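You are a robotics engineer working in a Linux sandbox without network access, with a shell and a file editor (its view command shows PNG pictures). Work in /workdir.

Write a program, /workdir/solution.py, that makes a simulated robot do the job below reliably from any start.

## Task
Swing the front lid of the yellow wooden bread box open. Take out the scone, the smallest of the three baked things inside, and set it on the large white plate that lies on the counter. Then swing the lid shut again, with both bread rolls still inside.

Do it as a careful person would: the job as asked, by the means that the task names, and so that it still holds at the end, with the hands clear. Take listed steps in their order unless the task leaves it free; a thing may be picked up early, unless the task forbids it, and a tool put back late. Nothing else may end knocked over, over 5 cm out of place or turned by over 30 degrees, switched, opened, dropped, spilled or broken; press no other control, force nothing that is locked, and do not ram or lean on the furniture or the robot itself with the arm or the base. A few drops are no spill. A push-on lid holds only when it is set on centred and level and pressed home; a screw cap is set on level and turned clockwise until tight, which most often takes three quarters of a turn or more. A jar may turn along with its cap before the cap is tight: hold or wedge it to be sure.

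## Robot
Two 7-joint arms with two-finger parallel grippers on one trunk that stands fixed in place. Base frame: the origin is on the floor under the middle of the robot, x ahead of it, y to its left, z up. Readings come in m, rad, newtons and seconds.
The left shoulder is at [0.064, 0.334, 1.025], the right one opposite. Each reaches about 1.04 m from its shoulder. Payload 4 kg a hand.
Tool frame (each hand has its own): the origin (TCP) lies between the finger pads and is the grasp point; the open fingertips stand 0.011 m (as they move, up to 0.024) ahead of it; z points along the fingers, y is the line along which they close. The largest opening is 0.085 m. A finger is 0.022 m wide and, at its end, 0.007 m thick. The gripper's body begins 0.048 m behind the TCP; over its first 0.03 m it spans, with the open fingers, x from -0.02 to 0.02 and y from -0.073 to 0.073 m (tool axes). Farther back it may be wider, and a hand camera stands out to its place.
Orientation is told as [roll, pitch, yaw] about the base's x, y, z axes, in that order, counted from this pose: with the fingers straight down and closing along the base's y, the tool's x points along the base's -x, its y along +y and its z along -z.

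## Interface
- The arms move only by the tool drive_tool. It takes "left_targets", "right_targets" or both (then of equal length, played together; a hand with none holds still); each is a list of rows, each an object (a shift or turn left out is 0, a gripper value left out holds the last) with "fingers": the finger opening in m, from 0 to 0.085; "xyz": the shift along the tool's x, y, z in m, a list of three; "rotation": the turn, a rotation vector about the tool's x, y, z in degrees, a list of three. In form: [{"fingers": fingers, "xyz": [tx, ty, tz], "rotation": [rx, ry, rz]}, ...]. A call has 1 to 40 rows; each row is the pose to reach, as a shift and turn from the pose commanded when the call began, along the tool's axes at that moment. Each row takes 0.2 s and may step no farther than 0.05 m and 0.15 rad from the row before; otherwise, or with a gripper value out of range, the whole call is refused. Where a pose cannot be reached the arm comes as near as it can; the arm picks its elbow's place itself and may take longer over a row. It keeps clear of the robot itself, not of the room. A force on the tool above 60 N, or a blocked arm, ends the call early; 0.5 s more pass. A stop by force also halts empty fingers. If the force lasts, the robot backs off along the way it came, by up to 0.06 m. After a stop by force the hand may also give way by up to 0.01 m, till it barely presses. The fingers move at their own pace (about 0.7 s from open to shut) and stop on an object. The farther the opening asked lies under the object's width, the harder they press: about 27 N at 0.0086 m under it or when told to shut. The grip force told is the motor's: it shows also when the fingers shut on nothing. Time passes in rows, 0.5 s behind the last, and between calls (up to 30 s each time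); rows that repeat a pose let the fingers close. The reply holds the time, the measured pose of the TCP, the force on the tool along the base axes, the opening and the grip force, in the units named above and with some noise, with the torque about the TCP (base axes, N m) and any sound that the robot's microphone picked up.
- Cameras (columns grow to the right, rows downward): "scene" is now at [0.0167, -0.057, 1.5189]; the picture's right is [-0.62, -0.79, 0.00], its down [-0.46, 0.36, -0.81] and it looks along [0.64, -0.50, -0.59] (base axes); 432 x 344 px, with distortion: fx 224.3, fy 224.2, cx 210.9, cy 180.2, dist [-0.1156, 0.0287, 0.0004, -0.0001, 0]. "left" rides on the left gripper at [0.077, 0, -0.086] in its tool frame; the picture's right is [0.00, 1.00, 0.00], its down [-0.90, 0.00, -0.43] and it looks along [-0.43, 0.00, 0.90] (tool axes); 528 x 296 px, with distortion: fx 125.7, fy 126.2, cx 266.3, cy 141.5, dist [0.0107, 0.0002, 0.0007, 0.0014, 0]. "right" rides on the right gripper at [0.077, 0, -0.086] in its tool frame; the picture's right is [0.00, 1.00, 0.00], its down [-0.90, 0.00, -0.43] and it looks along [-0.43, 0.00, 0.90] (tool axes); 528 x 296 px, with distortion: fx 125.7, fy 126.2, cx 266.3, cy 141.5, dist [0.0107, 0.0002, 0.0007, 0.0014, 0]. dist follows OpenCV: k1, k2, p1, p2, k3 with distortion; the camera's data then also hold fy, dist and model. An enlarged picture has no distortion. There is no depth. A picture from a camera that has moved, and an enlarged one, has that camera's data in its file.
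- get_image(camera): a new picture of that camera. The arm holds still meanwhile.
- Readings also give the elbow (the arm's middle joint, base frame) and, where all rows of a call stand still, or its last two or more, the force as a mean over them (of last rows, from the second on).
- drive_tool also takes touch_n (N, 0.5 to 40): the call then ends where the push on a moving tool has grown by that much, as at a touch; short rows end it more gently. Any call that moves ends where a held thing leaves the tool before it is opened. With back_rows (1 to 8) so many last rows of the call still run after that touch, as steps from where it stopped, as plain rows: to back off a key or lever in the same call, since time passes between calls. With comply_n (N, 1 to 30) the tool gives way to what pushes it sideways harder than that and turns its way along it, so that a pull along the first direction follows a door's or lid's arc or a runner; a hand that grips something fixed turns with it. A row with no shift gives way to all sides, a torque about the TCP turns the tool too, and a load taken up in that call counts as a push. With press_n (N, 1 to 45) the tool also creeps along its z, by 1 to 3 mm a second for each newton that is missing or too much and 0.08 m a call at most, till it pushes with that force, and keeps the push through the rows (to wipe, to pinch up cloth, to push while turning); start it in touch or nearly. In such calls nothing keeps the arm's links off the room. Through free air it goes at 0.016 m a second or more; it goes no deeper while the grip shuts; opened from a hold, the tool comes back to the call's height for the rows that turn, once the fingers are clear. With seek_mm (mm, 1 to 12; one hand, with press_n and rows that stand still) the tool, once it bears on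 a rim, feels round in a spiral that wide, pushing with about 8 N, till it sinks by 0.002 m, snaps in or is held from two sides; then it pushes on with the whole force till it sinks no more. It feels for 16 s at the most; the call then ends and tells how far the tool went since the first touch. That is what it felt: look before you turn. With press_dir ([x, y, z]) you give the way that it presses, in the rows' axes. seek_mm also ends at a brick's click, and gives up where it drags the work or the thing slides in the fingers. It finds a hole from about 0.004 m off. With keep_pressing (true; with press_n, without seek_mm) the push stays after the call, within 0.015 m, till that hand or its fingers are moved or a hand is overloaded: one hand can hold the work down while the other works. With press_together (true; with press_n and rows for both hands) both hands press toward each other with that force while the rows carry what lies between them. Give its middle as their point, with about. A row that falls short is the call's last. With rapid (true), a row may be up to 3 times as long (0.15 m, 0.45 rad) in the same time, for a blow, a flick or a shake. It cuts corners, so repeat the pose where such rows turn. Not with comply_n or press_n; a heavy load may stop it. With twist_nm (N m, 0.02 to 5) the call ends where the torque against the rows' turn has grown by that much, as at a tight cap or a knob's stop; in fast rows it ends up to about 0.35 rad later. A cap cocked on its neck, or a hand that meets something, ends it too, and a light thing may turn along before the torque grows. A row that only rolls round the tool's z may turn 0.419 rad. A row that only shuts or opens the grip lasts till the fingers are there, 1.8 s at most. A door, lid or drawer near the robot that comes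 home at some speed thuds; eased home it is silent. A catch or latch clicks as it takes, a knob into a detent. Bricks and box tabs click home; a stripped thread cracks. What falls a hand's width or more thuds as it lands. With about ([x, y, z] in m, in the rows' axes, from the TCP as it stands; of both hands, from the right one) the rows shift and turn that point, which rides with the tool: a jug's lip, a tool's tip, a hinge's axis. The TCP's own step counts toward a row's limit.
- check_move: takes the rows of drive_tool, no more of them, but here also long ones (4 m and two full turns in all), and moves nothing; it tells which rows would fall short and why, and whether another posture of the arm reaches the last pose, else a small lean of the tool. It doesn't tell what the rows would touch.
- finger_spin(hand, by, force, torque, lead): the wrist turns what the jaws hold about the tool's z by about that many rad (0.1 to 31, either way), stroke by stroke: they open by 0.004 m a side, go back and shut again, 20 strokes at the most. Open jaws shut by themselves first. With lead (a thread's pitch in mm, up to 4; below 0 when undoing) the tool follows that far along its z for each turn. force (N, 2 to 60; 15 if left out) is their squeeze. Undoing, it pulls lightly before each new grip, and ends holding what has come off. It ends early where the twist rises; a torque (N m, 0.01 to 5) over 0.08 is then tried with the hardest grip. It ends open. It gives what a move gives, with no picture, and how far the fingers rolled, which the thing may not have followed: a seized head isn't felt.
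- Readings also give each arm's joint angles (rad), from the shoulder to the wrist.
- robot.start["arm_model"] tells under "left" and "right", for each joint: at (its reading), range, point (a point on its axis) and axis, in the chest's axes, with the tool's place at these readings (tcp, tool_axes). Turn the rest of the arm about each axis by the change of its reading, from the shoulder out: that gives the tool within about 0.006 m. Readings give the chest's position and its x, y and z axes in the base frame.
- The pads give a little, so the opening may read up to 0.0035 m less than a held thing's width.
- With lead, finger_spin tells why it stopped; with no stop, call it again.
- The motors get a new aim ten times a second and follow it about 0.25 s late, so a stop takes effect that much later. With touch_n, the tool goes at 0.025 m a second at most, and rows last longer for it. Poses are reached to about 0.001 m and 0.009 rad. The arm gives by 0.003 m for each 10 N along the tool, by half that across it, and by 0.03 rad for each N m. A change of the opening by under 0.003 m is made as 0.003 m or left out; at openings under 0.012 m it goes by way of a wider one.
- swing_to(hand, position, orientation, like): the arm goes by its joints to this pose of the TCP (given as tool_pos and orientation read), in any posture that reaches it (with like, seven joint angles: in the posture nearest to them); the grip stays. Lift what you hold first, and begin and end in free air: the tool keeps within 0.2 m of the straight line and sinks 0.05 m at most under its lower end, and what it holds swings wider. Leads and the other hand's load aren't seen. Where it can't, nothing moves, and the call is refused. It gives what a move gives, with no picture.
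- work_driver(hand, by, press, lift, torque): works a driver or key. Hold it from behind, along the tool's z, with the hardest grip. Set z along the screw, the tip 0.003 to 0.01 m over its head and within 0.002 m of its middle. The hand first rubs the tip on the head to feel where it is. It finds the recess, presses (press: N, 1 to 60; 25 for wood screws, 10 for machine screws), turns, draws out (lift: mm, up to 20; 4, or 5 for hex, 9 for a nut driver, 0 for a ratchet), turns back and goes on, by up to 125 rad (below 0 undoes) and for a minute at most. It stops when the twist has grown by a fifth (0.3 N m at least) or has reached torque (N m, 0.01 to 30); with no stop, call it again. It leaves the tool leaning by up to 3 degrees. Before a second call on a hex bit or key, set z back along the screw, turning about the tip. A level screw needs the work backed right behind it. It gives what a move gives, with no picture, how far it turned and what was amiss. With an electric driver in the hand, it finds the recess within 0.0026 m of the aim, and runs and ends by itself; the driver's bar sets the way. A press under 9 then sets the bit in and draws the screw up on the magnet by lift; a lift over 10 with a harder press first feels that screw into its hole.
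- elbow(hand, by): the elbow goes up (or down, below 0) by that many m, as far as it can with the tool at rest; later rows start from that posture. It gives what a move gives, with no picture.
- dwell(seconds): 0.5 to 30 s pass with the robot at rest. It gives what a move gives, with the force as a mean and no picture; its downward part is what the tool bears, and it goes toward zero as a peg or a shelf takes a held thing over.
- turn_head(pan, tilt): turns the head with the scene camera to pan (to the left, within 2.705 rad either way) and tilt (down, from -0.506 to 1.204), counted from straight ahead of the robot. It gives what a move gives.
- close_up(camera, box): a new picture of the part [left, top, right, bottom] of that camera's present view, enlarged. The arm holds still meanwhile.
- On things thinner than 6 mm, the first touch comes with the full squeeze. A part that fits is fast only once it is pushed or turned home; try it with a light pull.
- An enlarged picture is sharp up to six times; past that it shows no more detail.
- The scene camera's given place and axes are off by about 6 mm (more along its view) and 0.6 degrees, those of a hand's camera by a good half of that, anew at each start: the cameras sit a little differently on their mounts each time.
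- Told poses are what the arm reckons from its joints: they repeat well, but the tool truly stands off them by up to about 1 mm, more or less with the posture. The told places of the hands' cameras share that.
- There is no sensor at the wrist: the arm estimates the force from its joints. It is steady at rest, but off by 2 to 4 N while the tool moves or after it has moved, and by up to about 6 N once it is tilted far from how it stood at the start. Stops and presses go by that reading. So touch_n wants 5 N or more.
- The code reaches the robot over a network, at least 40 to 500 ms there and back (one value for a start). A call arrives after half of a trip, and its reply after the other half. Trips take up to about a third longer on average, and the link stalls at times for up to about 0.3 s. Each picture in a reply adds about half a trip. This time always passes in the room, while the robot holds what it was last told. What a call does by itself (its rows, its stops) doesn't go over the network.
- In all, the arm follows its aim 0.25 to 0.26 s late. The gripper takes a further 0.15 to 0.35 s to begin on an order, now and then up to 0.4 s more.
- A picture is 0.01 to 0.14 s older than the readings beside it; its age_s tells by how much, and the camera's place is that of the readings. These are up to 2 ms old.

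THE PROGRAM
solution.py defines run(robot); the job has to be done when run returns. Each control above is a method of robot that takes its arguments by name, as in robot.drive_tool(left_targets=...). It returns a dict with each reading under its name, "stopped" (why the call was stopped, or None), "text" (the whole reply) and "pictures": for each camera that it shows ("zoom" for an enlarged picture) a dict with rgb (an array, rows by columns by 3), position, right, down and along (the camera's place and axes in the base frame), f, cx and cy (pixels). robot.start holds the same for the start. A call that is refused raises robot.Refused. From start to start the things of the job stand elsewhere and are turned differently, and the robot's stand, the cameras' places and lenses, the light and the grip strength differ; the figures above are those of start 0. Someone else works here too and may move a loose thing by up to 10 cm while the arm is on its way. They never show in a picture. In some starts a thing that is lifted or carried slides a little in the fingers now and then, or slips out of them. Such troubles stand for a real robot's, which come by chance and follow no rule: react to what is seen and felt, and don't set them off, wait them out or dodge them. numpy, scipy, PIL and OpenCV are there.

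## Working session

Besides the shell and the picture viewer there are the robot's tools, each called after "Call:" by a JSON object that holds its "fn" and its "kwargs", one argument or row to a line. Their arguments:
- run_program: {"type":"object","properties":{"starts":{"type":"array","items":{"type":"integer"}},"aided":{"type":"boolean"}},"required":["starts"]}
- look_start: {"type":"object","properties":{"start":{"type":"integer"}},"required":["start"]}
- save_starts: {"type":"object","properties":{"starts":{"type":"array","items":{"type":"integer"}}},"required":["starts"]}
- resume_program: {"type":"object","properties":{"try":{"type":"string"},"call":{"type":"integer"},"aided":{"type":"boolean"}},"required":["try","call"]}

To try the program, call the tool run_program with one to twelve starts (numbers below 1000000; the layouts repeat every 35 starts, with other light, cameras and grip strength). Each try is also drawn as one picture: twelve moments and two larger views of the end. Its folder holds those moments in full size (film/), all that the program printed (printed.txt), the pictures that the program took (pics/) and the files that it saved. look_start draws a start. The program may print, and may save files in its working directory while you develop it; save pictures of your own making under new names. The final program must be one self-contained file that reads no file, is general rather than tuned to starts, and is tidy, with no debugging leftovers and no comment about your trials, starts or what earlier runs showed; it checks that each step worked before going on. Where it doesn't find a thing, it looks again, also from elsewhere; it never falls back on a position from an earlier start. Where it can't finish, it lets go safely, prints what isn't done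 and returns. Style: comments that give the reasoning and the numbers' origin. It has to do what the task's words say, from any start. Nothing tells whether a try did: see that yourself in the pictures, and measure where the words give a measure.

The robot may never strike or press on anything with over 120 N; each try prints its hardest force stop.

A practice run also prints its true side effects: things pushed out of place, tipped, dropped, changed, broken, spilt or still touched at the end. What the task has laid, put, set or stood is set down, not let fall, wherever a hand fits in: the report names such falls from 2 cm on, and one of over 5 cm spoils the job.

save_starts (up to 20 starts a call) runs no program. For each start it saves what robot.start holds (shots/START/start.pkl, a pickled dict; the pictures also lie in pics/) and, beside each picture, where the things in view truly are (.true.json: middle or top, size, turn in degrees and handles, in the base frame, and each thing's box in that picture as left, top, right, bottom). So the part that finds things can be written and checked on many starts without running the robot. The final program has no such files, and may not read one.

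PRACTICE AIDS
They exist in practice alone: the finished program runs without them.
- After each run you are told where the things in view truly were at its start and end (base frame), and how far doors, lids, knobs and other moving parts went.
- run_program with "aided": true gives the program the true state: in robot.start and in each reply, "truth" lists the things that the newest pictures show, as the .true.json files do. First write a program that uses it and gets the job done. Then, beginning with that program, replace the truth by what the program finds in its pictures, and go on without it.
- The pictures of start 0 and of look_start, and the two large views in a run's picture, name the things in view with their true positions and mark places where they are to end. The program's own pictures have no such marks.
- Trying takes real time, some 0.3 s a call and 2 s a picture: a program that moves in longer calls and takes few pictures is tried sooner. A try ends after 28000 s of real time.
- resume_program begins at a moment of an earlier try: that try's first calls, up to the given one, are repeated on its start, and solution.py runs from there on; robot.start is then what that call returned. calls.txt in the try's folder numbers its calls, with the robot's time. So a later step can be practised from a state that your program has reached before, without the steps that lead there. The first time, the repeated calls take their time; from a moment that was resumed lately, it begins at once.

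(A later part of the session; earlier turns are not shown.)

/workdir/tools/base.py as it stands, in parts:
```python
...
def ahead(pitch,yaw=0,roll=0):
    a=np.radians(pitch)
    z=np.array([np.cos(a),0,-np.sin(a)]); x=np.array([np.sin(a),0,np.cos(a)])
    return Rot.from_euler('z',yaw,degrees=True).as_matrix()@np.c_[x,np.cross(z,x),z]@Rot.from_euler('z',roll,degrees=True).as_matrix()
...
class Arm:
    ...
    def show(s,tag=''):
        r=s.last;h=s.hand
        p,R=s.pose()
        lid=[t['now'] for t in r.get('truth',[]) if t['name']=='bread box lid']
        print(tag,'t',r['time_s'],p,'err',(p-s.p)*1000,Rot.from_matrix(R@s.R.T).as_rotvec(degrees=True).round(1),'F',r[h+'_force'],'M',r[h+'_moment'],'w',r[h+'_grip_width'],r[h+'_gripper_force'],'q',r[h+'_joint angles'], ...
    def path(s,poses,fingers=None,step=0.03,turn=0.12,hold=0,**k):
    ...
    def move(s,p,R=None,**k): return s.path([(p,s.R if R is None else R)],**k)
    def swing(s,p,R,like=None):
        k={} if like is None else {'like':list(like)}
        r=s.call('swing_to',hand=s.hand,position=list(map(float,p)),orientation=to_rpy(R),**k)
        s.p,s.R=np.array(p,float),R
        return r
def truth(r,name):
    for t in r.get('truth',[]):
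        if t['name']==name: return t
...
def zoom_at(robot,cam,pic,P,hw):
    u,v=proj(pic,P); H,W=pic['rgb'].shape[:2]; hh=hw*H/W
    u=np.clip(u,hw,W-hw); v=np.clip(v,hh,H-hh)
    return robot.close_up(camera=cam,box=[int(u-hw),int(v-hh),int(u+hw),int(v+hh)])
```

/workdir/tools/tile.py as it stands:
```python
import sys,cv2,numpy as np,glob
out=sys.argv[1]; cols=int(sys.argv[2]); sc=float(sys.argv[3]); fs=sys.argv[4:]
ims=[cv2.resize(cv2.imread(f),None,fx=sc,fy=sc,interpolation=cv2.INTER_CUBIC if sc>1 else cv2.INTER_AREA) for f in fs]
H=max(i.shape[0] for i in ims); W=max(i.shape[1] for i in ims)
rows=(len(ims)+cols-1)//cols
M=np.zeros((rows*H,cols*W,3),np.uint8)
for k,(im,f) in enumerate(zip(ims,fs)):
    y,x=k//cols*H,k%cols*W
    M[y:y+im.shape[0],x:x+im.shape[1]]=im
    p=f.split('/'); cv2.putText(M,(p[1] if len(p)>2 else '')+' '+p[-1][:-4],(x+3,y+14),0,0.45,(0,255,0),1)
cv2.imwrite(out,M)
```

```bash
cd /workdir; cut -c1-260 runs/006_start6/printed.txt | head -22; grep scone runs/006_start6/printed.txt; python3 tools/tile.py view/a.png 3 1.1 $(ls runs/006_start6/pics/*.png | grep -v 000_)
```

```text
swing t 9.6 [ 0.5495 -0.2502  1.1499] err [-0.5 -0.2 -0.1] [ 0.1 -0.   0.2] F [0.4, -0.7, 0.7] M [0.22, 0.28, 0.11] w 0.0852 0.0 q [0.019, -0.08, -0.253, 1.955, 0.45, 0.45, -0.6] None [-0.0] []
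pre t 13.8 [ 0.7868 -0.2502  0.9667] err [ 0.0523 -0.2    -0.2047] [ 0.2  0.2 -0.1] F [-0.4, 0.2, 1.1] M [0.16, 0.4, -0.03] w 0.0403 0.1 q [-0.195, 0.777, -0.574, 1.801, 2.529, 0.674, -2.37] None [-0.0] ["right joints allow a turn about the tool's z of: [2.443
at t 15.2 [ 0.8089 -0.2496  0.9566] err [-0.5054  0.4     0.2607] [-0.  -0.1 -0.1] F [-0.7, 0.3, 0.6] M [0.03, 0.13, 0.0] w 0.0403 0.0 q [-0.183, 0.829, -0.564, 1.73, 2.534, 0.661, -2.346] None [-0.0] ["right joints allow a turn about the tool's z of: [2.443, 
grip t 17.4 [ 0.8091 -0.2506  0.9563] err [-0.3054 -0.6    -0.0393] [-0.  -0.1 -0.1] F [-0.7, 0.5, 1.0] M [-0.03, 0.27, -0.01] w 0.0175 24.2 q [-0.185, 0.829, -0.565, 1.731, 2.536, 0.661, -2.346] None [-0.0] ["right joints allow a turn about the tool's z of: [
a2 t 18.8 [ 0.8099 -0.2504  0.9615] err [-0.345  -0.4    -0.7183] [-0.1  0.3 -0.2] F [-1.6, -0.5, -3.6] M [0.11, 0.16, -0.17] w 0.0175 24.5 q [-0.171, 0.805, -0.545, 1.71, 2.471, 0.609, -2.302] None [1.8] ["right joints allow a turn about the tool's z of: [2.4
a5 t 20.4 [ 0.8117 -0.2505  0.9705] err [-0.1801 -0.5    -0.477 ] [ 0.1  0.1 -0.3] F [-1.4, -1.9, -4.5] M [0.13, 0.07, -0.12] w 0.0175 24.7 q [-0.157, 0.777, -0.52, 1.684, 2.396, 0.55, -2.251] None [4.8] ["right joints allow a turn about the tool's z of: [2.61
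a10 t 22.0 [ 0.8151 -0.2504  0.9844] err [-0.4964 -0.4    -0.9575] [ 0.1 -0.1 -0.2] F [-2.3, -2.1, -3.7] M [0.25, -0.15, -0.11] w 0.0175 24.6 q [-0.101, 0.724, -0.424, 1.632, 2.236, 0.426, -2.147] None [9.7] ["right joints allow a turn about the tool's z of: [
a20 t 24.2 [ 0.8264 -0.2505  1.0126] err [-0.2389 -0.5    -0.3254] [-0.2  0.1 -0.2] F [-3.1, -2.4, -2.9] M [0.04, -0.01, -0.16] w 0.0175 23.7 q [0.017, 0.667, -0.23, 1.482, 1.44, 0.251, -1.433] None [19.8] ["right joints allow a turn about the tool's z of: [4.
a30 t 26.2 [ 0.8419 -0.2503  1.0381] err [-0.3132 -0.3    -0.1303] [-0.3 -0.1 -0.3] F [-3.5, -1.2, -1.9] M [-0.16, 0.05, -0.15] w 0.0175 24.5 q [-0.134, 0.731, -0.538, 1.279, 1.075, 0.506, -0.913] None [29.8] ["right joints allow a turn about the tool's z of: 
a40 t 28.1 [ 0.8616 -0.2508  1.0608] err [-0.2644 -0.8     0.273 ] [ 0.1  0.  -0. ] F [-2.4, -0.7, -2.1] M [0.01, -0.1, -0.16] w 0.0175 24.5 q [-0.154, 0.819, -0.684, 1.018, 0.915, 0.756, -0.628] None [39.9] ["right joints allow a turn about the tool's z of: [
a45 t 29.8 [ 0.8727 -0.2505  1.0704] err [-0.3428 -0.5     0.0616] [-0.2 -0.  -0.1] F [-3.7, -2.0, 0.3] M [0.14, 0.12, 0.03] w 0.0175 24.6 q [-0.122, 0.869, -0.714, 0.855, 0.869, 0.887, -0.52] None [44.9] ["right joints allow a turn about the tool's z of: [3.3
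a48 t 31.4 [ 0.8799 -0.2504  1.0759] err [-0.2366 -0.4     0.1455] [ 0.   0.1 -0.1] F [-1.6, -1.8, -2.1] M [-0.01, 0.12, -0.15] w 0.0175 24.3 q [-0.096, 0.908, -0.73, 0.737, 0.843, 0.972, -0.45] None [47.9] ["right joints allow a turn about the tool's z of: [2
a50 t 32.8 [ 0.8849 -0.2504  1.0794] err [-0.1154 -0.4     0.24  ] [-0.2  0.1 -0.1] F [-1.6, -0.6, -0.8] M [-0.12, 0.04, -0.22] w 0.0175 24.1 q [-0.072, 0.935, -0.733, 0.648, 0.831, 1.033, -0.403] None [50.0] ["right joints allow a turn about the tool's z of: 
open t 35.9 [ 0.8849 -0.2504  1.0794] err [-0.1154 -0.4     0.24  ] [-0.1  0.1  0. ] F [-1.4, 0.2, -0.7] M [0.0, 0.0, -0.16] w 0.0401 0.1 q [-0.072, 0.935, -0.733, 0.648, 0.831, 1.031, -0.403] None [50.0] ["right joints allow a turn about the tool's z of: [2.7
back t 37.2 [ 0.8493 -0.2507  1.1213] err [-0.3621 -0.7     0.0075] [-0.1  0.   0. ] F [0.8, 1.3, -0.4] M [0.02, 0.13, -0.23] w 0.0401 0.0 q [-0.106, 0.824, -0.744, 0.747, 0.799, 1.058, -0.431] None [50.0] ["right joints allow a turn about the tool's z of: [2.
look t 41.3 [ 0.7601 -0.2498  1.0005] err [0.1 0.2 0.5] [ 0.1 -0.1  0.2] F [0.7, 0.2, 1.3] M [0.22, 0.36, 0.13] w 0.0852 0.1 q [0.902, 0.874, 1.178, 1.915, 0.663, -0.628, -1.285] None [50.0] ["right joints allow a turn about the tool's z of: [5.934, -6.109]"]
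{'name': 'bread box lid', 'centre': [0.98, -0.25, 1.068], 'handles': [[0.895, -0.25, 1.068]], 'moves': 'turns', 'axis': [0.0, 1.0, 0.0], 'pivot': [0.985, -0.25, 0.932], 'now': 50.0, 'shut_open': [0.0, 50.0]}
{'name': 'scone', 'centre': [0.97, -0.14, 0.954], 'size': [0.069, 0.068, 0.048], 'yaw': -90.0, 'tilt': 0, 'foot_top_z': [0.93, 0.978]}
{'name': 'supper plate', 'centre': [0.613, -0.284, 0.921], 'size': [0.23, 0.23, 0.022], 'yaw': -113.0, 'tilt': 0, 'foot_top_z': [0.91, 0.932]}
{'name': 'bread roll', 'centre': [0.97, -0.25, 0.953], 'corners': [[1.007, -0.276, 0.948], [0.996, -0.213, 0.947], [0.935, -0.225, 0.942], [0.945, -0.288, 0.946]], 'top_z': 0.984}
{'name': 'bread box', 'centre': [0.95, -0.25, 1.001], 'size': [0.4, 0.245, 0.181], 'yaw': -90.0, 'tilt': 0, 'foot_top_z': [0.91, 1.091]}
{'name': 'bread roll', 'centre': [0.97, -0.36, 0.953], 'corners': [[1.014, -0.348, 0.947], [0.959, -0.318, 0.942], [0.926, -0.373, 0.946], [0.981, -0.403, 0.948]], 'top_z': 0.984}
{'name': 'scone', 'centre': [0.97, -0.14, 0.954], 'size': [0.069, 0.068, 0.048], 'yaw': -90.0, 'tilt': 0, 'foot_top_z': [0.93, 0.978]}
```

View /workdir/view/a.png

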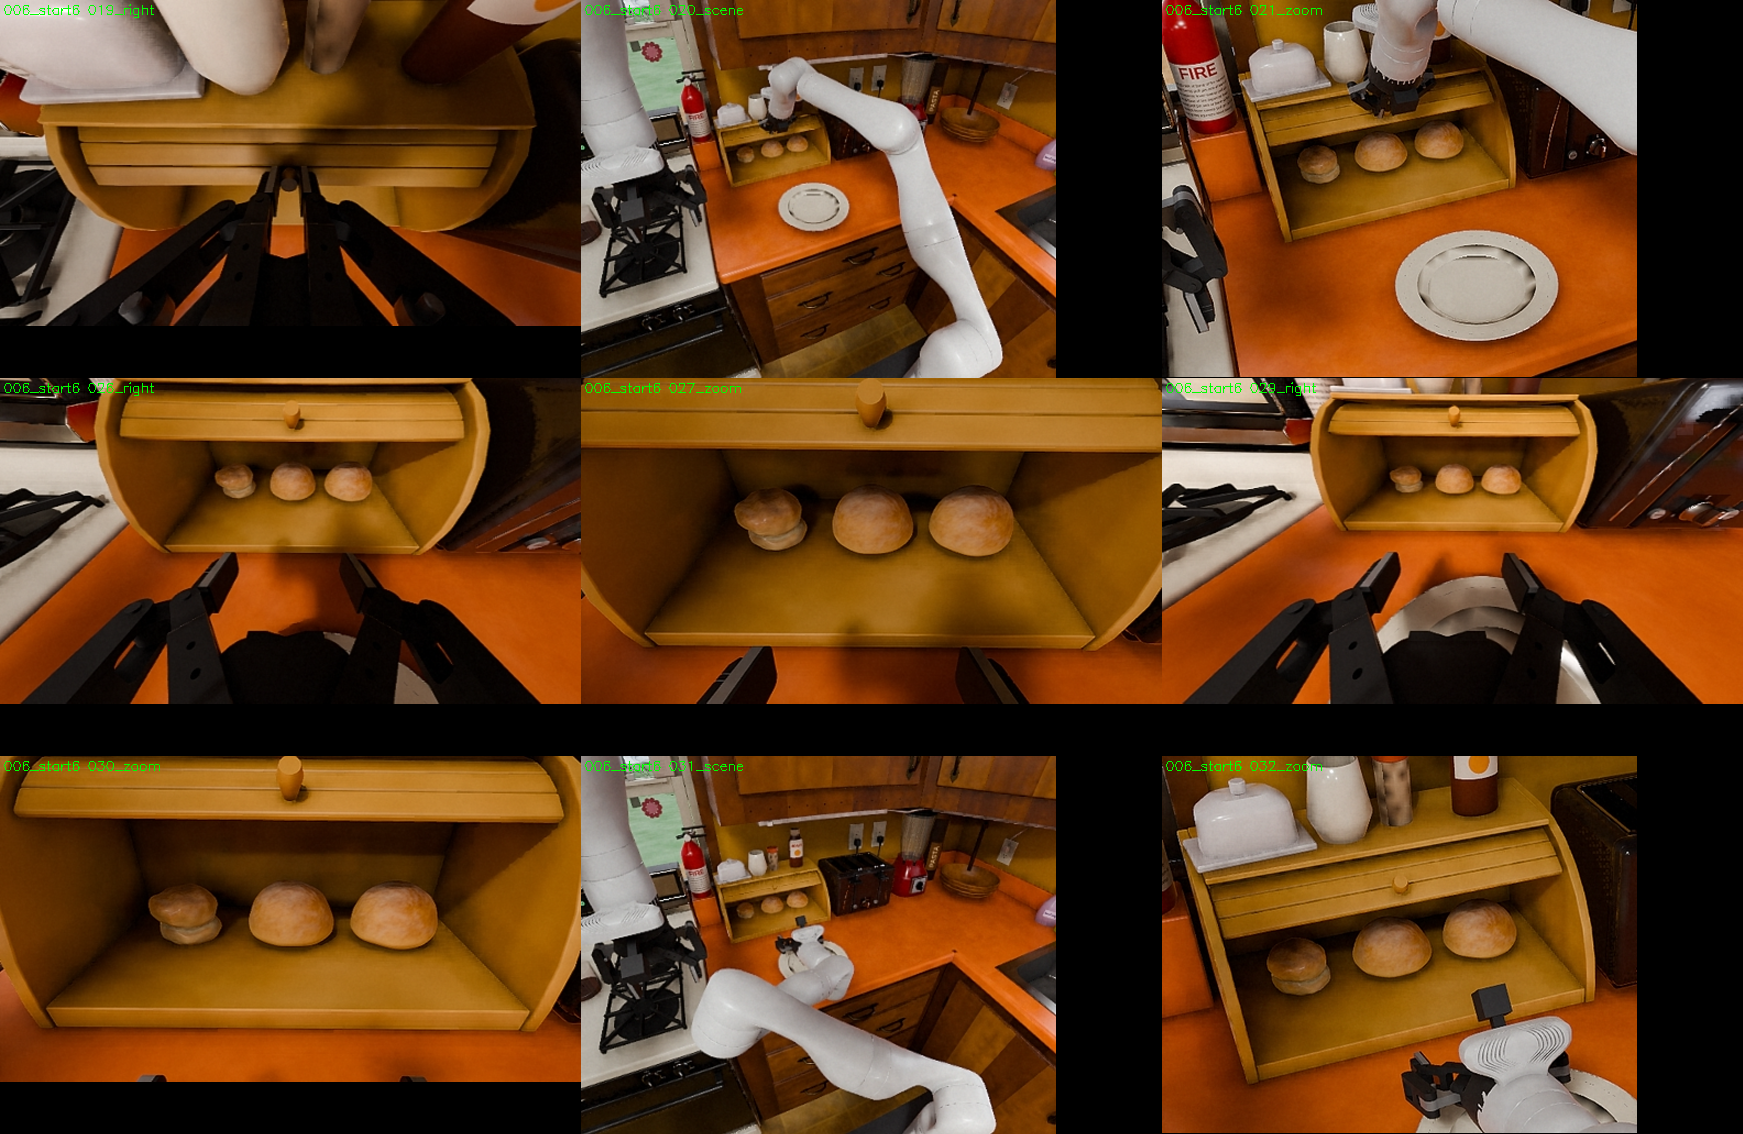

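```bash
cd /workdir; cat > tools/e3.py <<'E'
def run(robot):
    A=Arm(robot); L=Arm(robot,'left')
    A.swing([0.55,-0.25,1.15],ahead(40),like=[0,0.1,0,1.9,0,0.3,0]); A.show('swing')
    # side view of the right hand by the left hand's camera
    A.move([0.66,-0.28,1.12],ahead(0),fingers=0.07); A.show('side')
    R=ahead(-25.4,-90)
    cam=np.array([0.58,0.10,1.15])
    p=cam-R@np.array([0.077,0,-0.086])
    L.swing([0.45,0.15,1.2],ahead(40,-50))
    L.move(p,ahead(0,-90)); L.show('L')
    r=robot.get_image(camera='left'); zoom_at(robot,'left',r['pictures']['left'],[0.58,-0.28,1.14],45)
    zoom_at(robot,'left',r['pictures']['left'],[0.48,-0.28,1.14],80)
    A.move([0.66,-0.28,1.12],ahead(0,0,90),fingers=0.085); A.show('top')
    r=robot.get_image(camera='left'); zoom_at(robot,'left',r['pictures']['left'],[0.58,-0.28,1.12],55)
    A.move([0.66,-0.28,1.12],fingers=0.06,hold=2); A.show('top')
    zoom_at(robot,'left',r['pictures']['left'],[0.58,-0.28,1.12],55)
E
cat tools/base.py tools/e3.py > solution.py
```

```text
(no output)
```

Call:
{"fn": "run_program", "kwargs": {
  "starts": [6],
  "aided": true
}}

```text
start 6: the program ran to its end; ended at 30 s after 12 calls; force stops 0; side effects: none; picture: runs/007_start6/film.png
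truly, at the start (base frame, m): bread box lid middle [0.878, -0.25, 1.016], turned to -0.0 degrees (shut 0.0, open 50.0); supper plate middle [0.613, -0.284, 0.921], turned -113.0 degrees; front right burner knob middle [0.442, 0.17, 0.838], turned to 0.0 degrees (shut 0.0, open 200.0); front right burner grate middle [0.61, 0.232, 0.932], turned -90.0 degrees; back right burner knob middle [0.442, 0.248, 0.838], turned to 0.0 degrees (shut 0.0, open 200.0)
truly, at the end (base frame, m): bread box lid middle [0.878, -0.25, 1.016], turned to -0.0 degrees (shut 0.0, open 50.0); supper plate middle [0.613, -0.284, 0.921], turned -113.0 degrees; cabinet light switch middle [0.802, -0.23, 1.313], slid to 0.0 (shut 0.0, open 0.014); front right burner grate middle [0.61, 0.232, 0.932], turned -90.0 degrees; creamer middle [0.985, -0.215, 1.131], turned -90.0 degrees; toothpick jar middle [1.0, -0.28, 1.134], turned -90.0 degrees; honey bottle middle [0.99, -0.37, 1.163], turned -90.0 degrees; bread box middle [0.949, -0.25, 1.001], turned -90.0 degrees; left toaster lever middle [0.886, -0.546, 1.046], slid to -0.0 (shut 0.0, open 0.066); left cancel key middle [0.822, -0.555, 0.955], slid to -0.0 (shut 0.0, open 0.003); front right burner knob middle [0.442, 0.17, 0.838], turned to 0.0 degrees (shut 0.0, open 200.0); butter dish cover middle [0.99, -0.117, 1.131], turned -86.0 degrees; butter dish middle [0.99, -0.117, 1.095], turned -86.0 degrees; corner chest top drawer middle [0.685, -0.399, 0.752], slid to 0.0 (shut 0.0, open 0.4); toast shade dial middle [0.815, -0.605, 0.96], turned to 0.0 degrees (shut 0.0, open 240.0); back right burner grate middle [0.835, 0.232, 0.932], turned -90.0 degrees
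truly, parts that move: bread box lid turns from 0 (shut) to 50 (open) degrees: -0 at the start, -0 to -0 on the way, -0 at the end; front right burner knob turns from 0 (shut) to 200 (open) degrees: 0 at the start, 0 to 0 on the way, 0 at the end; back right burner knob turns from 0 (shut) to 200 (open) degrees: 0 at the start, 0 to 0 on the way, 0 at the end; cabinet light switch slides from 0 (shut) to 14 (open) mm: 0 at the start, 0 to 0 on the way, 0 at the end; corner chest top drawer slides from 0 (shut) to 400 (open) mm: 0 at the start, 0 to 0 on the way, 0 at the end; left toaster lever slides from 0 (shut) to 66 (open) mm: -0 at the start, -0 to -0 on the way, -0 at the end; toast shade dial turns from 0 (shut) to 240 (open) degrees: 0 at the start, 0 to 0 on the way, 0 at the end; left cancel key slides from 0 (shut) to 3 (open) mm: -0 at the start, -0 to -0 on the way, -0 at the end
swing t 9.6 [ 0.5495 -0.2502  1.1499] err [-0.5 -0.2 -0.1] [ 0.1 -0.   0.2] F [0.4, -0.7, 0.7] M [0.22, 0.28, 0.11] w 0.0852 0.0 q [0.019, -0.08, -0.253, 1.955, 0.45, 0.45, -0.6] None [-0.0] []
side t 13.8 [ 0.6599 -0.2796  1.1199] err [-0.1  0.4 -0.1] [0.  0.  0.2] F [0.6, 0.8, 1.4] M [0.22, 0.48, -0.01] w 0.0703 0.1 q [-0.346, 0.522, -0.679, 2.302, 2.88, 1.244, -2.73] None [-0.0] ["right joints allow a turn about the tool's z of: [2.094, -6.283]"]
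L t 21.1 [ 0.5803 -0.0108  1.1181] err [ 0.3    -0.0852  0.7684] [-0.1 -0.2  0. ] F [-1.1, -2.3, -0.7] M [-0.02, 0.22, 0.19] w 0.0852 0.0 q [-0.038, 0.77, -0.162, 1.55, -1.541, 1.44, 2.32] None [-0.0] ["left joints allow a turn about the tool's z of: [0.698, -5.236]"]
top t 26.1 [ 0.6598 -0.2804  1.1195] err [-0.2 -0.4 -0.5] [ 0.  -0.   0.1] F [1.2, 0.1, 0.8] M [0.15, 0.37, 0.17] w 0.0852 0.1 q [-0.611, 1.541, -1.904, 2.295, 2.927, 1.712, -2.913] None [-0.0] ["right joints allow a turn about the tool's z of: [0.524, -6.283]"]
top t 28.9 [ 0.6598 -0.2805  1.1199] err [-0.2 -0.5 -0.1] [-0.1  0.1  0.1] F [0.6, 0.4, 0.7] M [0.13, 0.34, 0.15] w 0.0605 0.1 q [-0.611, 1.538, -1.902, 2.295, 2.923, 1.712, -2.913] None [-0.0] ["right joints allow a turn about the tool's z of: [0.524, -6.283]"]
```

```bash
cd /workdir; cat > tools/grid.py <<'E'
# rectify a picture onto a plane and draw a grid
import sys,json,cv2,numpy as np
def load(f):
    p=json.load(open(f[:-4]+'.json')); p={k:(np.array(v) if isinstance(v,list) else v) for k,v in p.items()}; p['rgb']=cv2.imread(f)[:,:,::-1].copy(); return p
def proj(p,P):
    d=np.asarray(P,float)-p['position']; w=d@p['along']
    x,y=d@p['right']/w,d@p['down']/w
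    if 'dist' in p:
        k1,k2,p1,p2,k3=p['dist']; r2=x*x+y*y; k=1+k1*r2+k2*r2*r2
        x,y=x*k+2*p1*x*y+p2*(r2+2*x*x),y*k+p1*(r2+2*y*y)+2*p2*x*y
    return np.stack([p['cx']+p['f']*x,p['cy']+p.get('fy',p['f'])*y],-1)
def rect(p,o,U,V,ur,vr,res,g=0.01,gamma=0.6):
    u=np.arange(ur[0],ur[1],res); v=np.arange(vr[1],vr[0],-res)
    P=np.array(o)+u[None,:,None]*np.array(U)+v[:,None,None]*np.array(V)
    uv=proj(p,P).astype(np.float32)
    im=cv2.remap(p['rgb'][:,:,::-1],uv[...,0],uv[...,1],cv2.INTER_CUBIC)
    im=(255*(im/255.)**gamma).astype(np.uint8); ov=im.copy()
    for k in range(int(np.ceil(ur[0]/g)),int(ur[1]/g)+1):
        x=int((k*g-ur[0])/res); cv2.line(ov,(x,0),(x,len(v)),(255,255,0),1)
        if k%2==0: cv2.putText(im,str(round(k*g*1000)),(x-10,12),0,0.4,(0,255,0),1);cv2.putText(ov,str(round(k*g*1000)),(x-10,12),0,0.4,(0,255,0),1)
    for k in range(int(np.ceil(vr[0]/g)),int(vr[1]/g)+1):
        y=int((vr[1]-k*g)/res); cv2.line(ov,(0,y),(len(u),y),(255,255,0),1)
        if k%2==0: cv2.putText(im,str(round(k*g*1000)),(0,y+4),0,0.4,(0,255,0),1);cv2.putText(ov,str(round(k*g*1000)),(0,y+4),0,0.4,(0,255,0),1)
    return cv2.addWeighted(im,0.75,ov,0.25,0)
E
ls runs/007_start6/pics/*.png; python3 - <<'E'
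import sys; sys.path.insert(0,'tools')
from grid import *
import glob
fs=sorted(glob.glob('runs/007_start6/pics/*zoom.png'))
a=rect(load(fs[0]),[0.66,-0.28,1.12],[1,0,0],[0,0,1],(-0.21,0.04),(-0.06,0.11),0.0003)
b=rect(load(fs[1]),[0.66,-0.28,1.12],[1,0,0],[0,0,1],(-0.38,0.04),(-0.12,0.166),0.000504)
c=rect(load(fs[2]),[0.66,-0.28,1.12],[1,0,0],[0,0,1],(-0.21,0.04),(-0.085,0.085),0.0003)
d=rect(load(fs[3]),[0.66,-0.28,1.12],[1,0,0],[0,0,1],(-0.21,0.04),(-0.085,0.085),0.0003)
f=lambda x:x[:566,:833]
cv2.imwrite('view/a.png',np.vstack([np.hstack([f(a),f(b)]),np.hstack([f(c),f(d)])]))
E
```

```text
runs/007_start6/pics/000_left.png
runs/007_start6/pics/000_right.png
runs/007_start6/pics/000_scene.png
runs/007_start6/pics/007_left.png
runs/007_start6/pics/008_zoom.png
runs/007_start6/pics/009_zoom.png
runs/007_start6/pics/012_left.png
runs/007_start6/pics/013_zoom.png
runs/007_start6/pics/015_zoom.png
```

View /workdir/view/a.png

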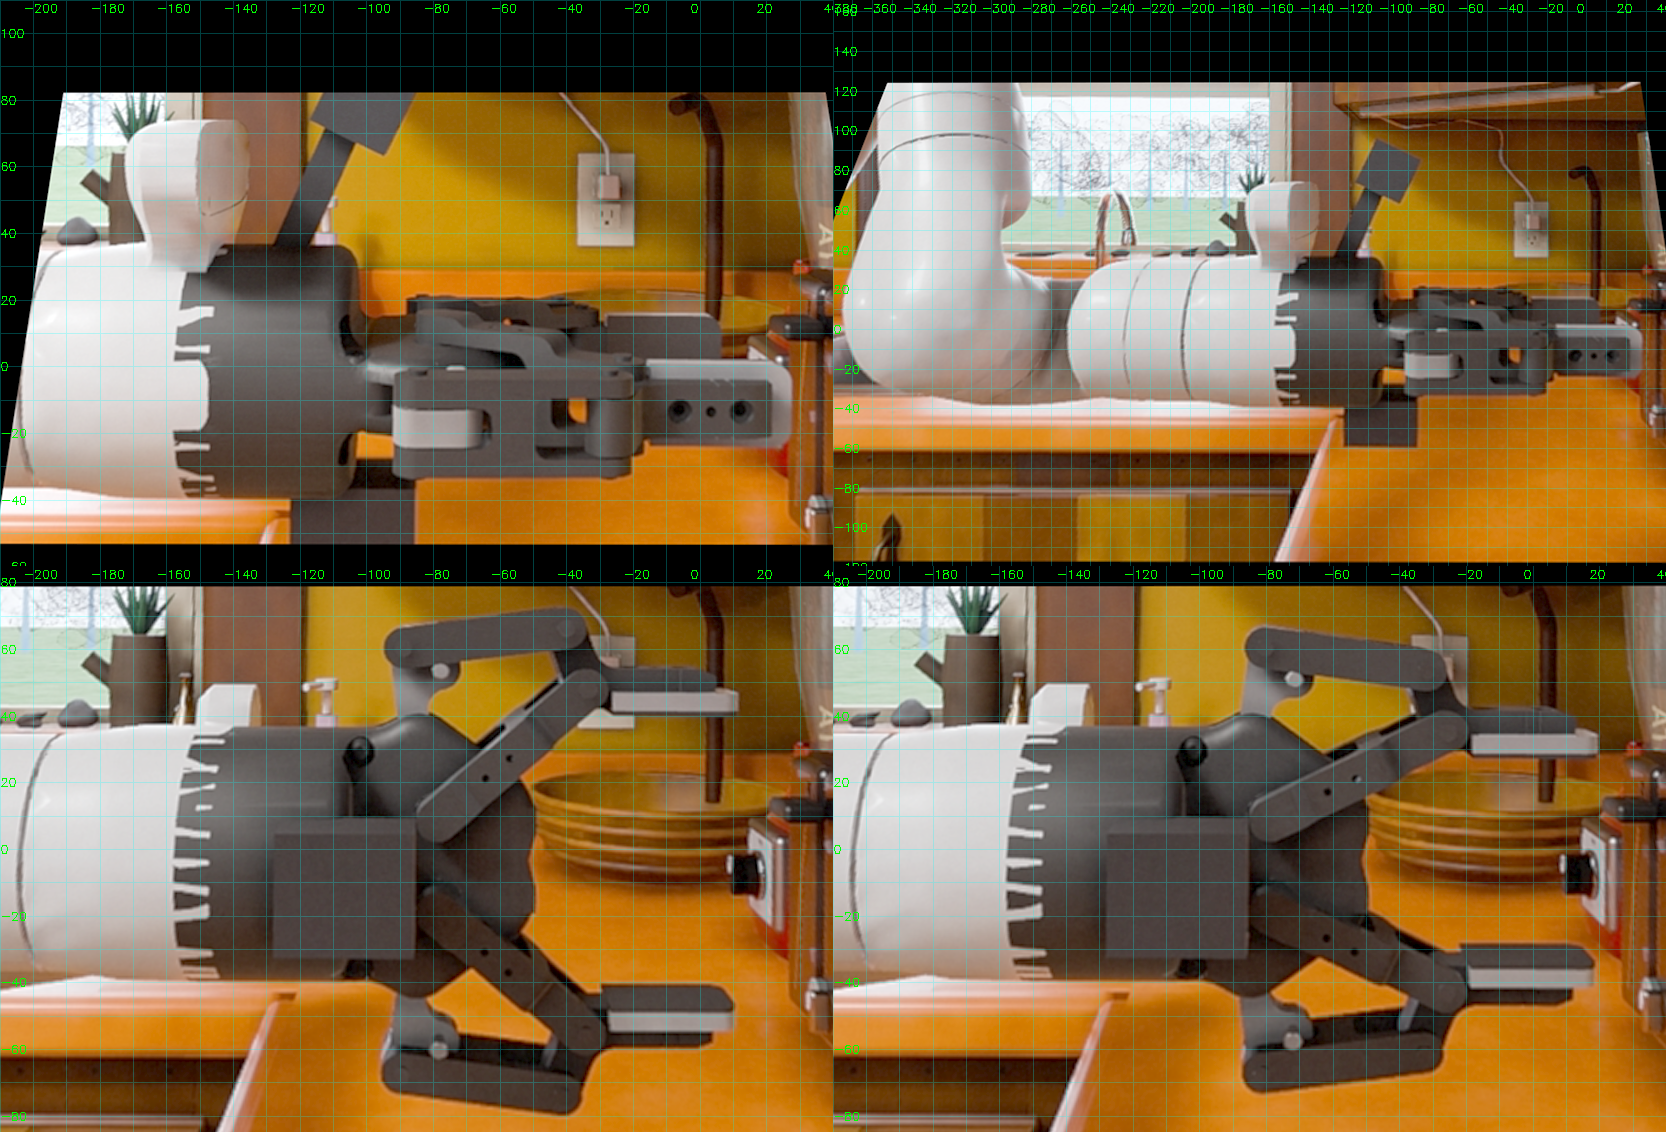

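```bash
cd /workdir; cat >> tools/base.py <<'E'
def open_aided(robot,A):
    knob=np.array(truth(robot.start,'bread box lid')['handles'][0]); piv=np.array(truth(robot.start,'bread box lid')['pivot'])
    def pose(a,back=0.015):
        k=piv+Rot.from_euler('y',a,degrees=True).apply(knob-piv)
        R=ahead(28+a*0.25)
        return k-back*R[:,2],R
    A.path([pose(0,0.04),pose(0)],fingers=0.04,step=0.02)
    A.move(*pose(0),fingers=0.01,hold=3); A.show('grip')
    A.path([pose(a) for a in np.arange(2.5,50.1,2.5)]); A.show('opened')
    A.move(A.p,fingers=0.04,hold=2)
    A.move(*pose(50,0.07))
    return knob
E
sed -i "s/,\[l for l in r\['text'\].split('\\\\n') if not l.startswith(('left_','right_','chest','head','time_s'))\])/,[l for l in r['text'].split('\\\\n') if not l.startswith(('left_','right_','right joints','left joints','stopped','chest','head','time_s'))])/" tools/base.py; grep -n "startswith" tools/base.py | cut -c250-
cat > tools/e4.py <<'E'
def run(robot):
    A=Arm(robot); L=Arm(robot,'left')
    L.move([0.38,0.33,1.25])
    A.swing([0.55,-0.25,1.15],ahead(40),like=[0,0.1,0,1.9,0,0.3,0]); A.show('swing')
    A.move([0.70,-0.25,1.02],ahead(28))
    knob=open_aided(robot,A)
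    A.move([0.78,-0.2,1.03],ahead(15),fingers=0.085)
    A.move([0.88,-0.25,0.995],ahead(8)); A.show('over floor')
    A.move([0.88,-0.25,0.94],touch_n=5,step=0.004); A.show('floor touch')
    A.move([0.88,-0.25,0.995])
    A.move([0.88,-0.14,0.97],ahead(16,6),fingers=0.085); A.show('pre')
    r=robot.get_image(camera='right')
    A.move([0.93,-0.14,0.966]); A.show('in')
    r=robot.get_image(camera='right')
    A.move([0.98,-0.14,0.966],touch_n=5,step=0.003); A.show('lid touch')
    r=robot.get_image(camera='right'); print(truth(r,'scone'),truth(r,'bread box lid'),truth(r,'bread box'))
    A.move(A.p-[0.004,0,0]); A.show('back')
    for w in [0.075,0.071,0.068,0.065,0.062,0.059,0.056]:
        r=A.move(A.p,fingers=w,hold=2); A.show(f'w{w}')
        r=robot.get_image(camera='right'); print(truth(r,'scone'))
        if A.last['right_gripper_force']>4: break
    zoom_at(robot,'right',r['pictures']['right'],[0.97,-0.14,0.954],80)
    A.move(A.p+[-0.08,-0.02,0.003],step=0.01); A.show('drag')
    r=robot.get_image(camera='right'); print(truth(r,'scone'))
    A.move(A.p,fingers=0.085,hold=2)
    A.move(A.p+[-0.06,0,0.02]); 
    r=robot.get_image(camera='right'); print(truth(r,'scone'))
    zoom_at(robot,'right',r['pictures']['right'],truth(r,'scone')['centre'],80)
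E
cat tools/base.py tools/e4.py > solution.py
```

```text
in r['text'].split('\n') if not l.startswith(('left_','right_','right joints','left joints','stopped','chest','head','time_s'))])
```

Call:
{"fn": "run_program", "kwargs": {
  "starts": [6],
  "aided": true
}}

```text
start 6: the program ran to its end; ended at 72 s after 40 calls; force stops 0; side effects: none; picture: runs/008_start6/film.png
truly, at the start (base frame, m): bread box lid middle [0.878, -0.25, 1.016], turned to -0.0 degrees (shut 0.0, open 50.0); supper plate middle [0.613, -0.284, 0.921], turned -113.0 degrees; front right burner knob middle [0.442, 0.17, 0.838], turned to 0.0 degrees (shut 0.0, open 200.0); front right burner grate middle [0.61, 0.232, 0.932], turned -90.0 degrees; back right burner knob middle [0.442, 0.248, 0.838], turned to 0.0 degrees (shut 0.0, open 200.0)
truly, at the end (base frame, m): bread box lid middle [0.979, -0.25, 1.068], turned to 49.6 degrees (shut 0.0, open 50.0); scone middle [0.893, -0.159, 0.954], turned -84.0 degrees; supper plate middle [0.613, -0.284, 0.921], turned -113.0 degrees; bread roll middle [0.97, -0.25, 0.953]; bread box middle [0.95, -0.25, 1.001], turned -90.0 degrees; butter dish middle [0.99, -0.117, 1.095], turned -86.0 degrees; butter dish cover middle [0.99, -0.117, 1.131], turned -86.0 degrees; creamer middle [0.985, -0.215, 1.131], turned -90.0 degrees; bread roll middle [0.97, -0.36, 0.953]; toothpick jar middle [1.0, -0.28, 1.134], turned -90.0 degrees; fire extinguisher middle [1.032, -0.008, 1.148], turned -90.0 degrees; honey bottle middle [0.99, -0.37, 1.163], turned -90.0 degrees; cabinet light switch middle [0.802, -0.23, 1.313], slid to 0.0 (shut 0.0, open 0.014); corner chest top drawer middle [0.685, -0.399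, 0.752], slid to 0.0 (shut 0.0, open 0.4); extinguisher lever middle [1.032, -0.023, 1.277], turned to -0.0 degrees (shut 0.0, open 14.0); back right burner grate middle [0.835, 0.232, 0.932], turned -90.0 degrees
truly, parts that move: bread box lid turns from 0 (shut) to 50 (open) degrees: -0 at the start, -0 to 50 on the way, 49.6 at the end; front right burner knob turns from 0 (shut) to 200 (open) degrees: 0 at the start, 0 to 0 on the way, 0 at the end; back right burner knob turns from 0 (shut) to 200 (open) degrees: 0 at the start, 0 to 0 on the way, 0 at the end; cabinet light switch slides from 0 (shut) to 14 (open) mm: 0 at the start, 0 to 0 on the way, 0 at the end; corner chest top drawer slides from 0 (shut) to 400 (open) mm: 0 at the start, 0 to 0 on the way, 0 at the end; left toaster lever slides from 0 (shut) to 66 (open) mm: -0 at the start, -0 to -0 on the way, -0 at the end; toast shade dial turns from 0 (shut) to 240 (open) degrees: 0 at the start, 0 to 0 on the way, 0 at the end; extinguisher lever turns from 0 (shut) to 14 (open) degrees: -0 at the start, -0 to -0 on the way, -0 at the end
3] [ 0.1  0.  -0.1] F [1.5, -0.1, 2.0] M [0.25, 0.49, 0.15] w 0.0713 0.0 q [0.113, 1.11, -0.326, 1.059, 2.564, 0.412, -2.361] None [49.6] []
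{'name': 'scone', 'centre': [0.97, -0.14, 0.954], 'size': [0.069, 0.068, 0.048], 'yaw': -90.0, 'tilt': 0, 'foot_top_z': [0.93, 0.978]}
w0.068 t 54.8 [ 0.9704 -0.1391  0.9664] err [-0.2 -0.4 -2.3] [ 0.1  0.  -0.1] F [1.6, -0.2, 1.9] M [0.28, 0.48, 0.17] w 0.0684 0.1 q [0.113, 1.11, -0.326, 1.059, 2.564, 0.412, -2.361] None [49.6] []
{'name': 'scone', 'centre': [0.97, -0.14, 0.954], 'size': [0.069, 0.068, 0.048], 'yaw': -90.0, 'tilt': 0, 'foot_top_z': [0.93, 0.978]}
w0.065 t 56.7 [ 0.9703 -0.1392  0.9666] err [-0.3 -0.5 -2.1] [0.1 0.  0. ] F [0.9, 0.3, 1.5] M [0.29, 0.42, 0.11] w 0.0641 1.0 q [0.113, 1.11, -0.326, 1.059, 2.564, 0.414, -2.361] None [49.6] []
{'name': 'scone', 'centre': [0.97, -0.14, 0.954], 'size': [0.069, 0.068, 0.048], 'yaw': -90.0, 'tilt': 0, 'foot_top_z': [0.93, 0.978]}
w0.062 t 58.9 [ 0.9702 -0.1393  0.9668] err [-0.4 -0.6 -1.9] [ 0.1  0.  -0. ] F [0.9, 0.2, 1.5] M [0.28, 0.43, 0.14] w 0.0617 1.9 q [0.113, 1.11, -0.326, 1.059, 2.564, 0.414, -2.361] None [49.6] []
{'name': 'scone', 'centre': [0.971, -0.14, 0.954], 'size': [0.069, 0.068, 0.048], 'yaw': -89.0, 'tilt': 0, 'foot_top_z': [0.93, 0.978]}
w0.059 t 61.4 [ 0.9701 -0.1392  0.9671] err [0. 0. 0.] [0. 0. 0.] F [1.0, 0.2, 1.3] M [0.33, 0.35, 0.13] w 0.06 2.2 q [0.113, 1.108, -0.325, 1.059, 2.56, 0.41, -2.358] stopped in row 3 (right hand): the held thing left the tool; the commanded pose is now the measured one [49.6] []
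{'name': 'scone', 'centre': [0.972, -0.139, 0.954], 'size': [0.069, 0.068, 0.048], 'yaw': -89.0, 'tilt': 0, 'foot_top_z': [0.93, 0.978]}
w0.056 t 63.7 [ 0.9699 -0.1394  0.9673] err [-0.2 -0.2  0.2] [-0. -0.  0.] F [0.6, -0.3, 1.5] M [0.32, 0.33, 0.13] w 0.0552 3.6 q [0.113, 1.108, -0.325, 1.061, 2.559, 0.41, -2.358] None [49.6] []
{'name': 'scone', 'centre': [0.973, -0.139, 0.954], 'size': [0.069, 0.068, 0.048], 'yaw': -88.0, 'tilt': 0, 'foot_top_z': [0.93, 0.978]}
drag t 67.4 [ 0.8899 -0.1596  0.9704] err [-0.2 -0.4  0.3] [ 0.  -0.1 -0. ] F [0.9, 0.6, -0.4] M [0.38, 0.42, -0.06] w 0.0552 3.4 q [0.009, 0.972, -0.443, 1.449, 2.724, 0.637, -2.487] None [49.6] []
{'name': 'scone', 'centre': [0.893, -0.159, 0.957], 'size': [0.069, 0.068, 0.048], 'yaw': -88.0, 'tilt': 0, 'foot_top_z': [0.933, 0.981]}
{'name': 'scone', 'centre': [0.893, -0.159, 0.954], 'size': [0.069, 0.068, 0.048], 'yaw': -84.0, 'tilt': 0, 'foot_top_z': [0.93, 0.978]}
```

```bash
cd /workdir; cut -c1-330 runs/008_start6/printed.txt | head -12; python3 tools/tile.py view/a.png 3 1.1 $(ls runs/008_start6/pics/*.png | grep -v 000_ | sed -n '1,3p;10,14p')  runs/008_start6/film/08*
```

```text
swing t 13.3 [ 0.5499 -0.2499  1.1494] err [-0.1  0.1 -0.6] [ 0.1 -0.1  0.2] F [-0.1, 0.4, 0.1] M [0.05, 0.07, -0.03] w 0.0852 0.0 q [0.002, -0.079, -0.271, 1.957, 0.456, 0.449, -0.607] None [-0.0] []
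grip t 21.1 [ 0.81   -0.2505  0.957 ] err [ 0.2442 -0.5    -0.0421] [ 0.1  0.1 -0.2] F [-0.3, -0.3, 0.7] M [0.19, 0.21, -0.07] w 0.0175 24.2 q [-0.159, 0.798, -0.524, 1.693, 2.419, 0.565, -2.267] None [-0.0] []
opened t 25.9 [ 0.883  -0.2504  1.0775] err [-0.2511 -0.4     0.0889] [-0.2 -0.  -0.3] F [-2.7, -1.0, -2.0] M [-0.02, -0.01, -0.05] w 0.0175 25.0 q [-0.134, 0.826, -0.656, 0.995, 0.967, 0.693, -0.67] None [49.7] []
over floor t 34.5 [ 0.8799 -0.2499  0.995 ] err [-0.1  0.1  0. ] [-0.2  0.1  0. ] F [-0.1, 0.7, 0.8] M [0.21, 0.29, -0.16] w 0.0852 0.1 q [-0.086, 0.948, -0.407, 1.581, 2.878, 0.85, -2.655] None [49.8] []
floor touch t 37.9 [ 0.8799 -0.2506  0.9502] err [0. 0. 0.] [0. 0. 0.] F [0.9, 0.6, 3.0] M [0.21, 0.66, 0.02] w 0.0852 0.0 q [-0.091, 1.037, -0.414, 1.576, 2.927, 0.922, -2.67] stopped in row 13 (right hand): the force on the tool changed by as much as was asked; the commanded pose now lies on the row's line, as far along as the
pre t 40.8 [ 0.8805 -0.1387  0.9706] err [0.5 1.3 0.6] [ 0.1 -0.2  0.2] F [-0.3, -0.6, -0.2] M [0.26, 0.16, 0.1] w 0.0852 0.0 q [0.063, 0.962, -0.415, 1.463, 2.683, 0.661, -2.491] None [49.8] []
in t 42.6 [ 0.9299 -0.1396  0.9665] err [-0.1  0.4  0.5] [ 0.2 -0.2  0.2] F [0.0, 0.3, 0.6] M [0.27, 0.34, -0.02] w 0.0852 0.1 q [0.089, 1.038, -0.365, 1.257, 2.651, 0.531, -2.449] None [49.8] []
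lid touch t 47.4 [ 0.9746 -0.1387  0.9687] err [0. 0. 0.] [0. 0. 0.] F [0.0, 0.1, 3.1] M [0.14, 0.36, 0.05] w 0.0852 0.0 q [0.122, 1.115, -0.311, 1.035, 2.541, 0.394, -2.347] stopped in row 17 (right hand): the force on the tool changed by as much as was asked; the commanded pose now lies on the row's line, as far along as the t
{'name': 'scone', 'centre': [0.97, -0.14, 0.954], 'size': [0.069, 0.068, 0.048], 'yaw': -90.0, 'tilt': 0, 'foot_top_z': [0.93, 0.978]} {'name': 'bread box lid', 'centre': [0.98, -0.25, 1.068], 'handles': [[0.895, -0.25, 1.068]], 'moves': 'turns', 'axis': [0.0, 1.0, 0.0], 'pivot': [0.985, -0.25, 0.932], 'now': 50.0, 'shut_open': 
back t 49.0 [ 0.9704 -0.1392  0.9661] err [-0.2 -0.5 -2.6] [ 0.   0.1 -0. ] F [1.3, -0.2, 2.6] M [0.23, 0.53, 0.21] w 0.0852 0.0 q [0.113, 1.11, -0.325, 1.058, 2.562, 0.41, -2.36] None [49.6] []
w0.075 t 50.8 [ 0.9704 -0.1391  0.9664] err [-0.2 -0.4 -2.3] [ 0.1  0.  -0.1] F [1.3, 0.1, 2.0] M [0.24, 0.47, 0.14] w 0.0751 0.0 q [0.113, 1.112, -0.326, 1.059, 2.564, 0.412, -2.361] None [49.6] []
{'name': 'scone', 'centre': [0.97, -0.14, 0.954], 'size': [0.069, 0.068, 0.048], 'yaw': -90.0, 'tilt': 0, 'foot_top_z': [0.93, 0.978]}
```

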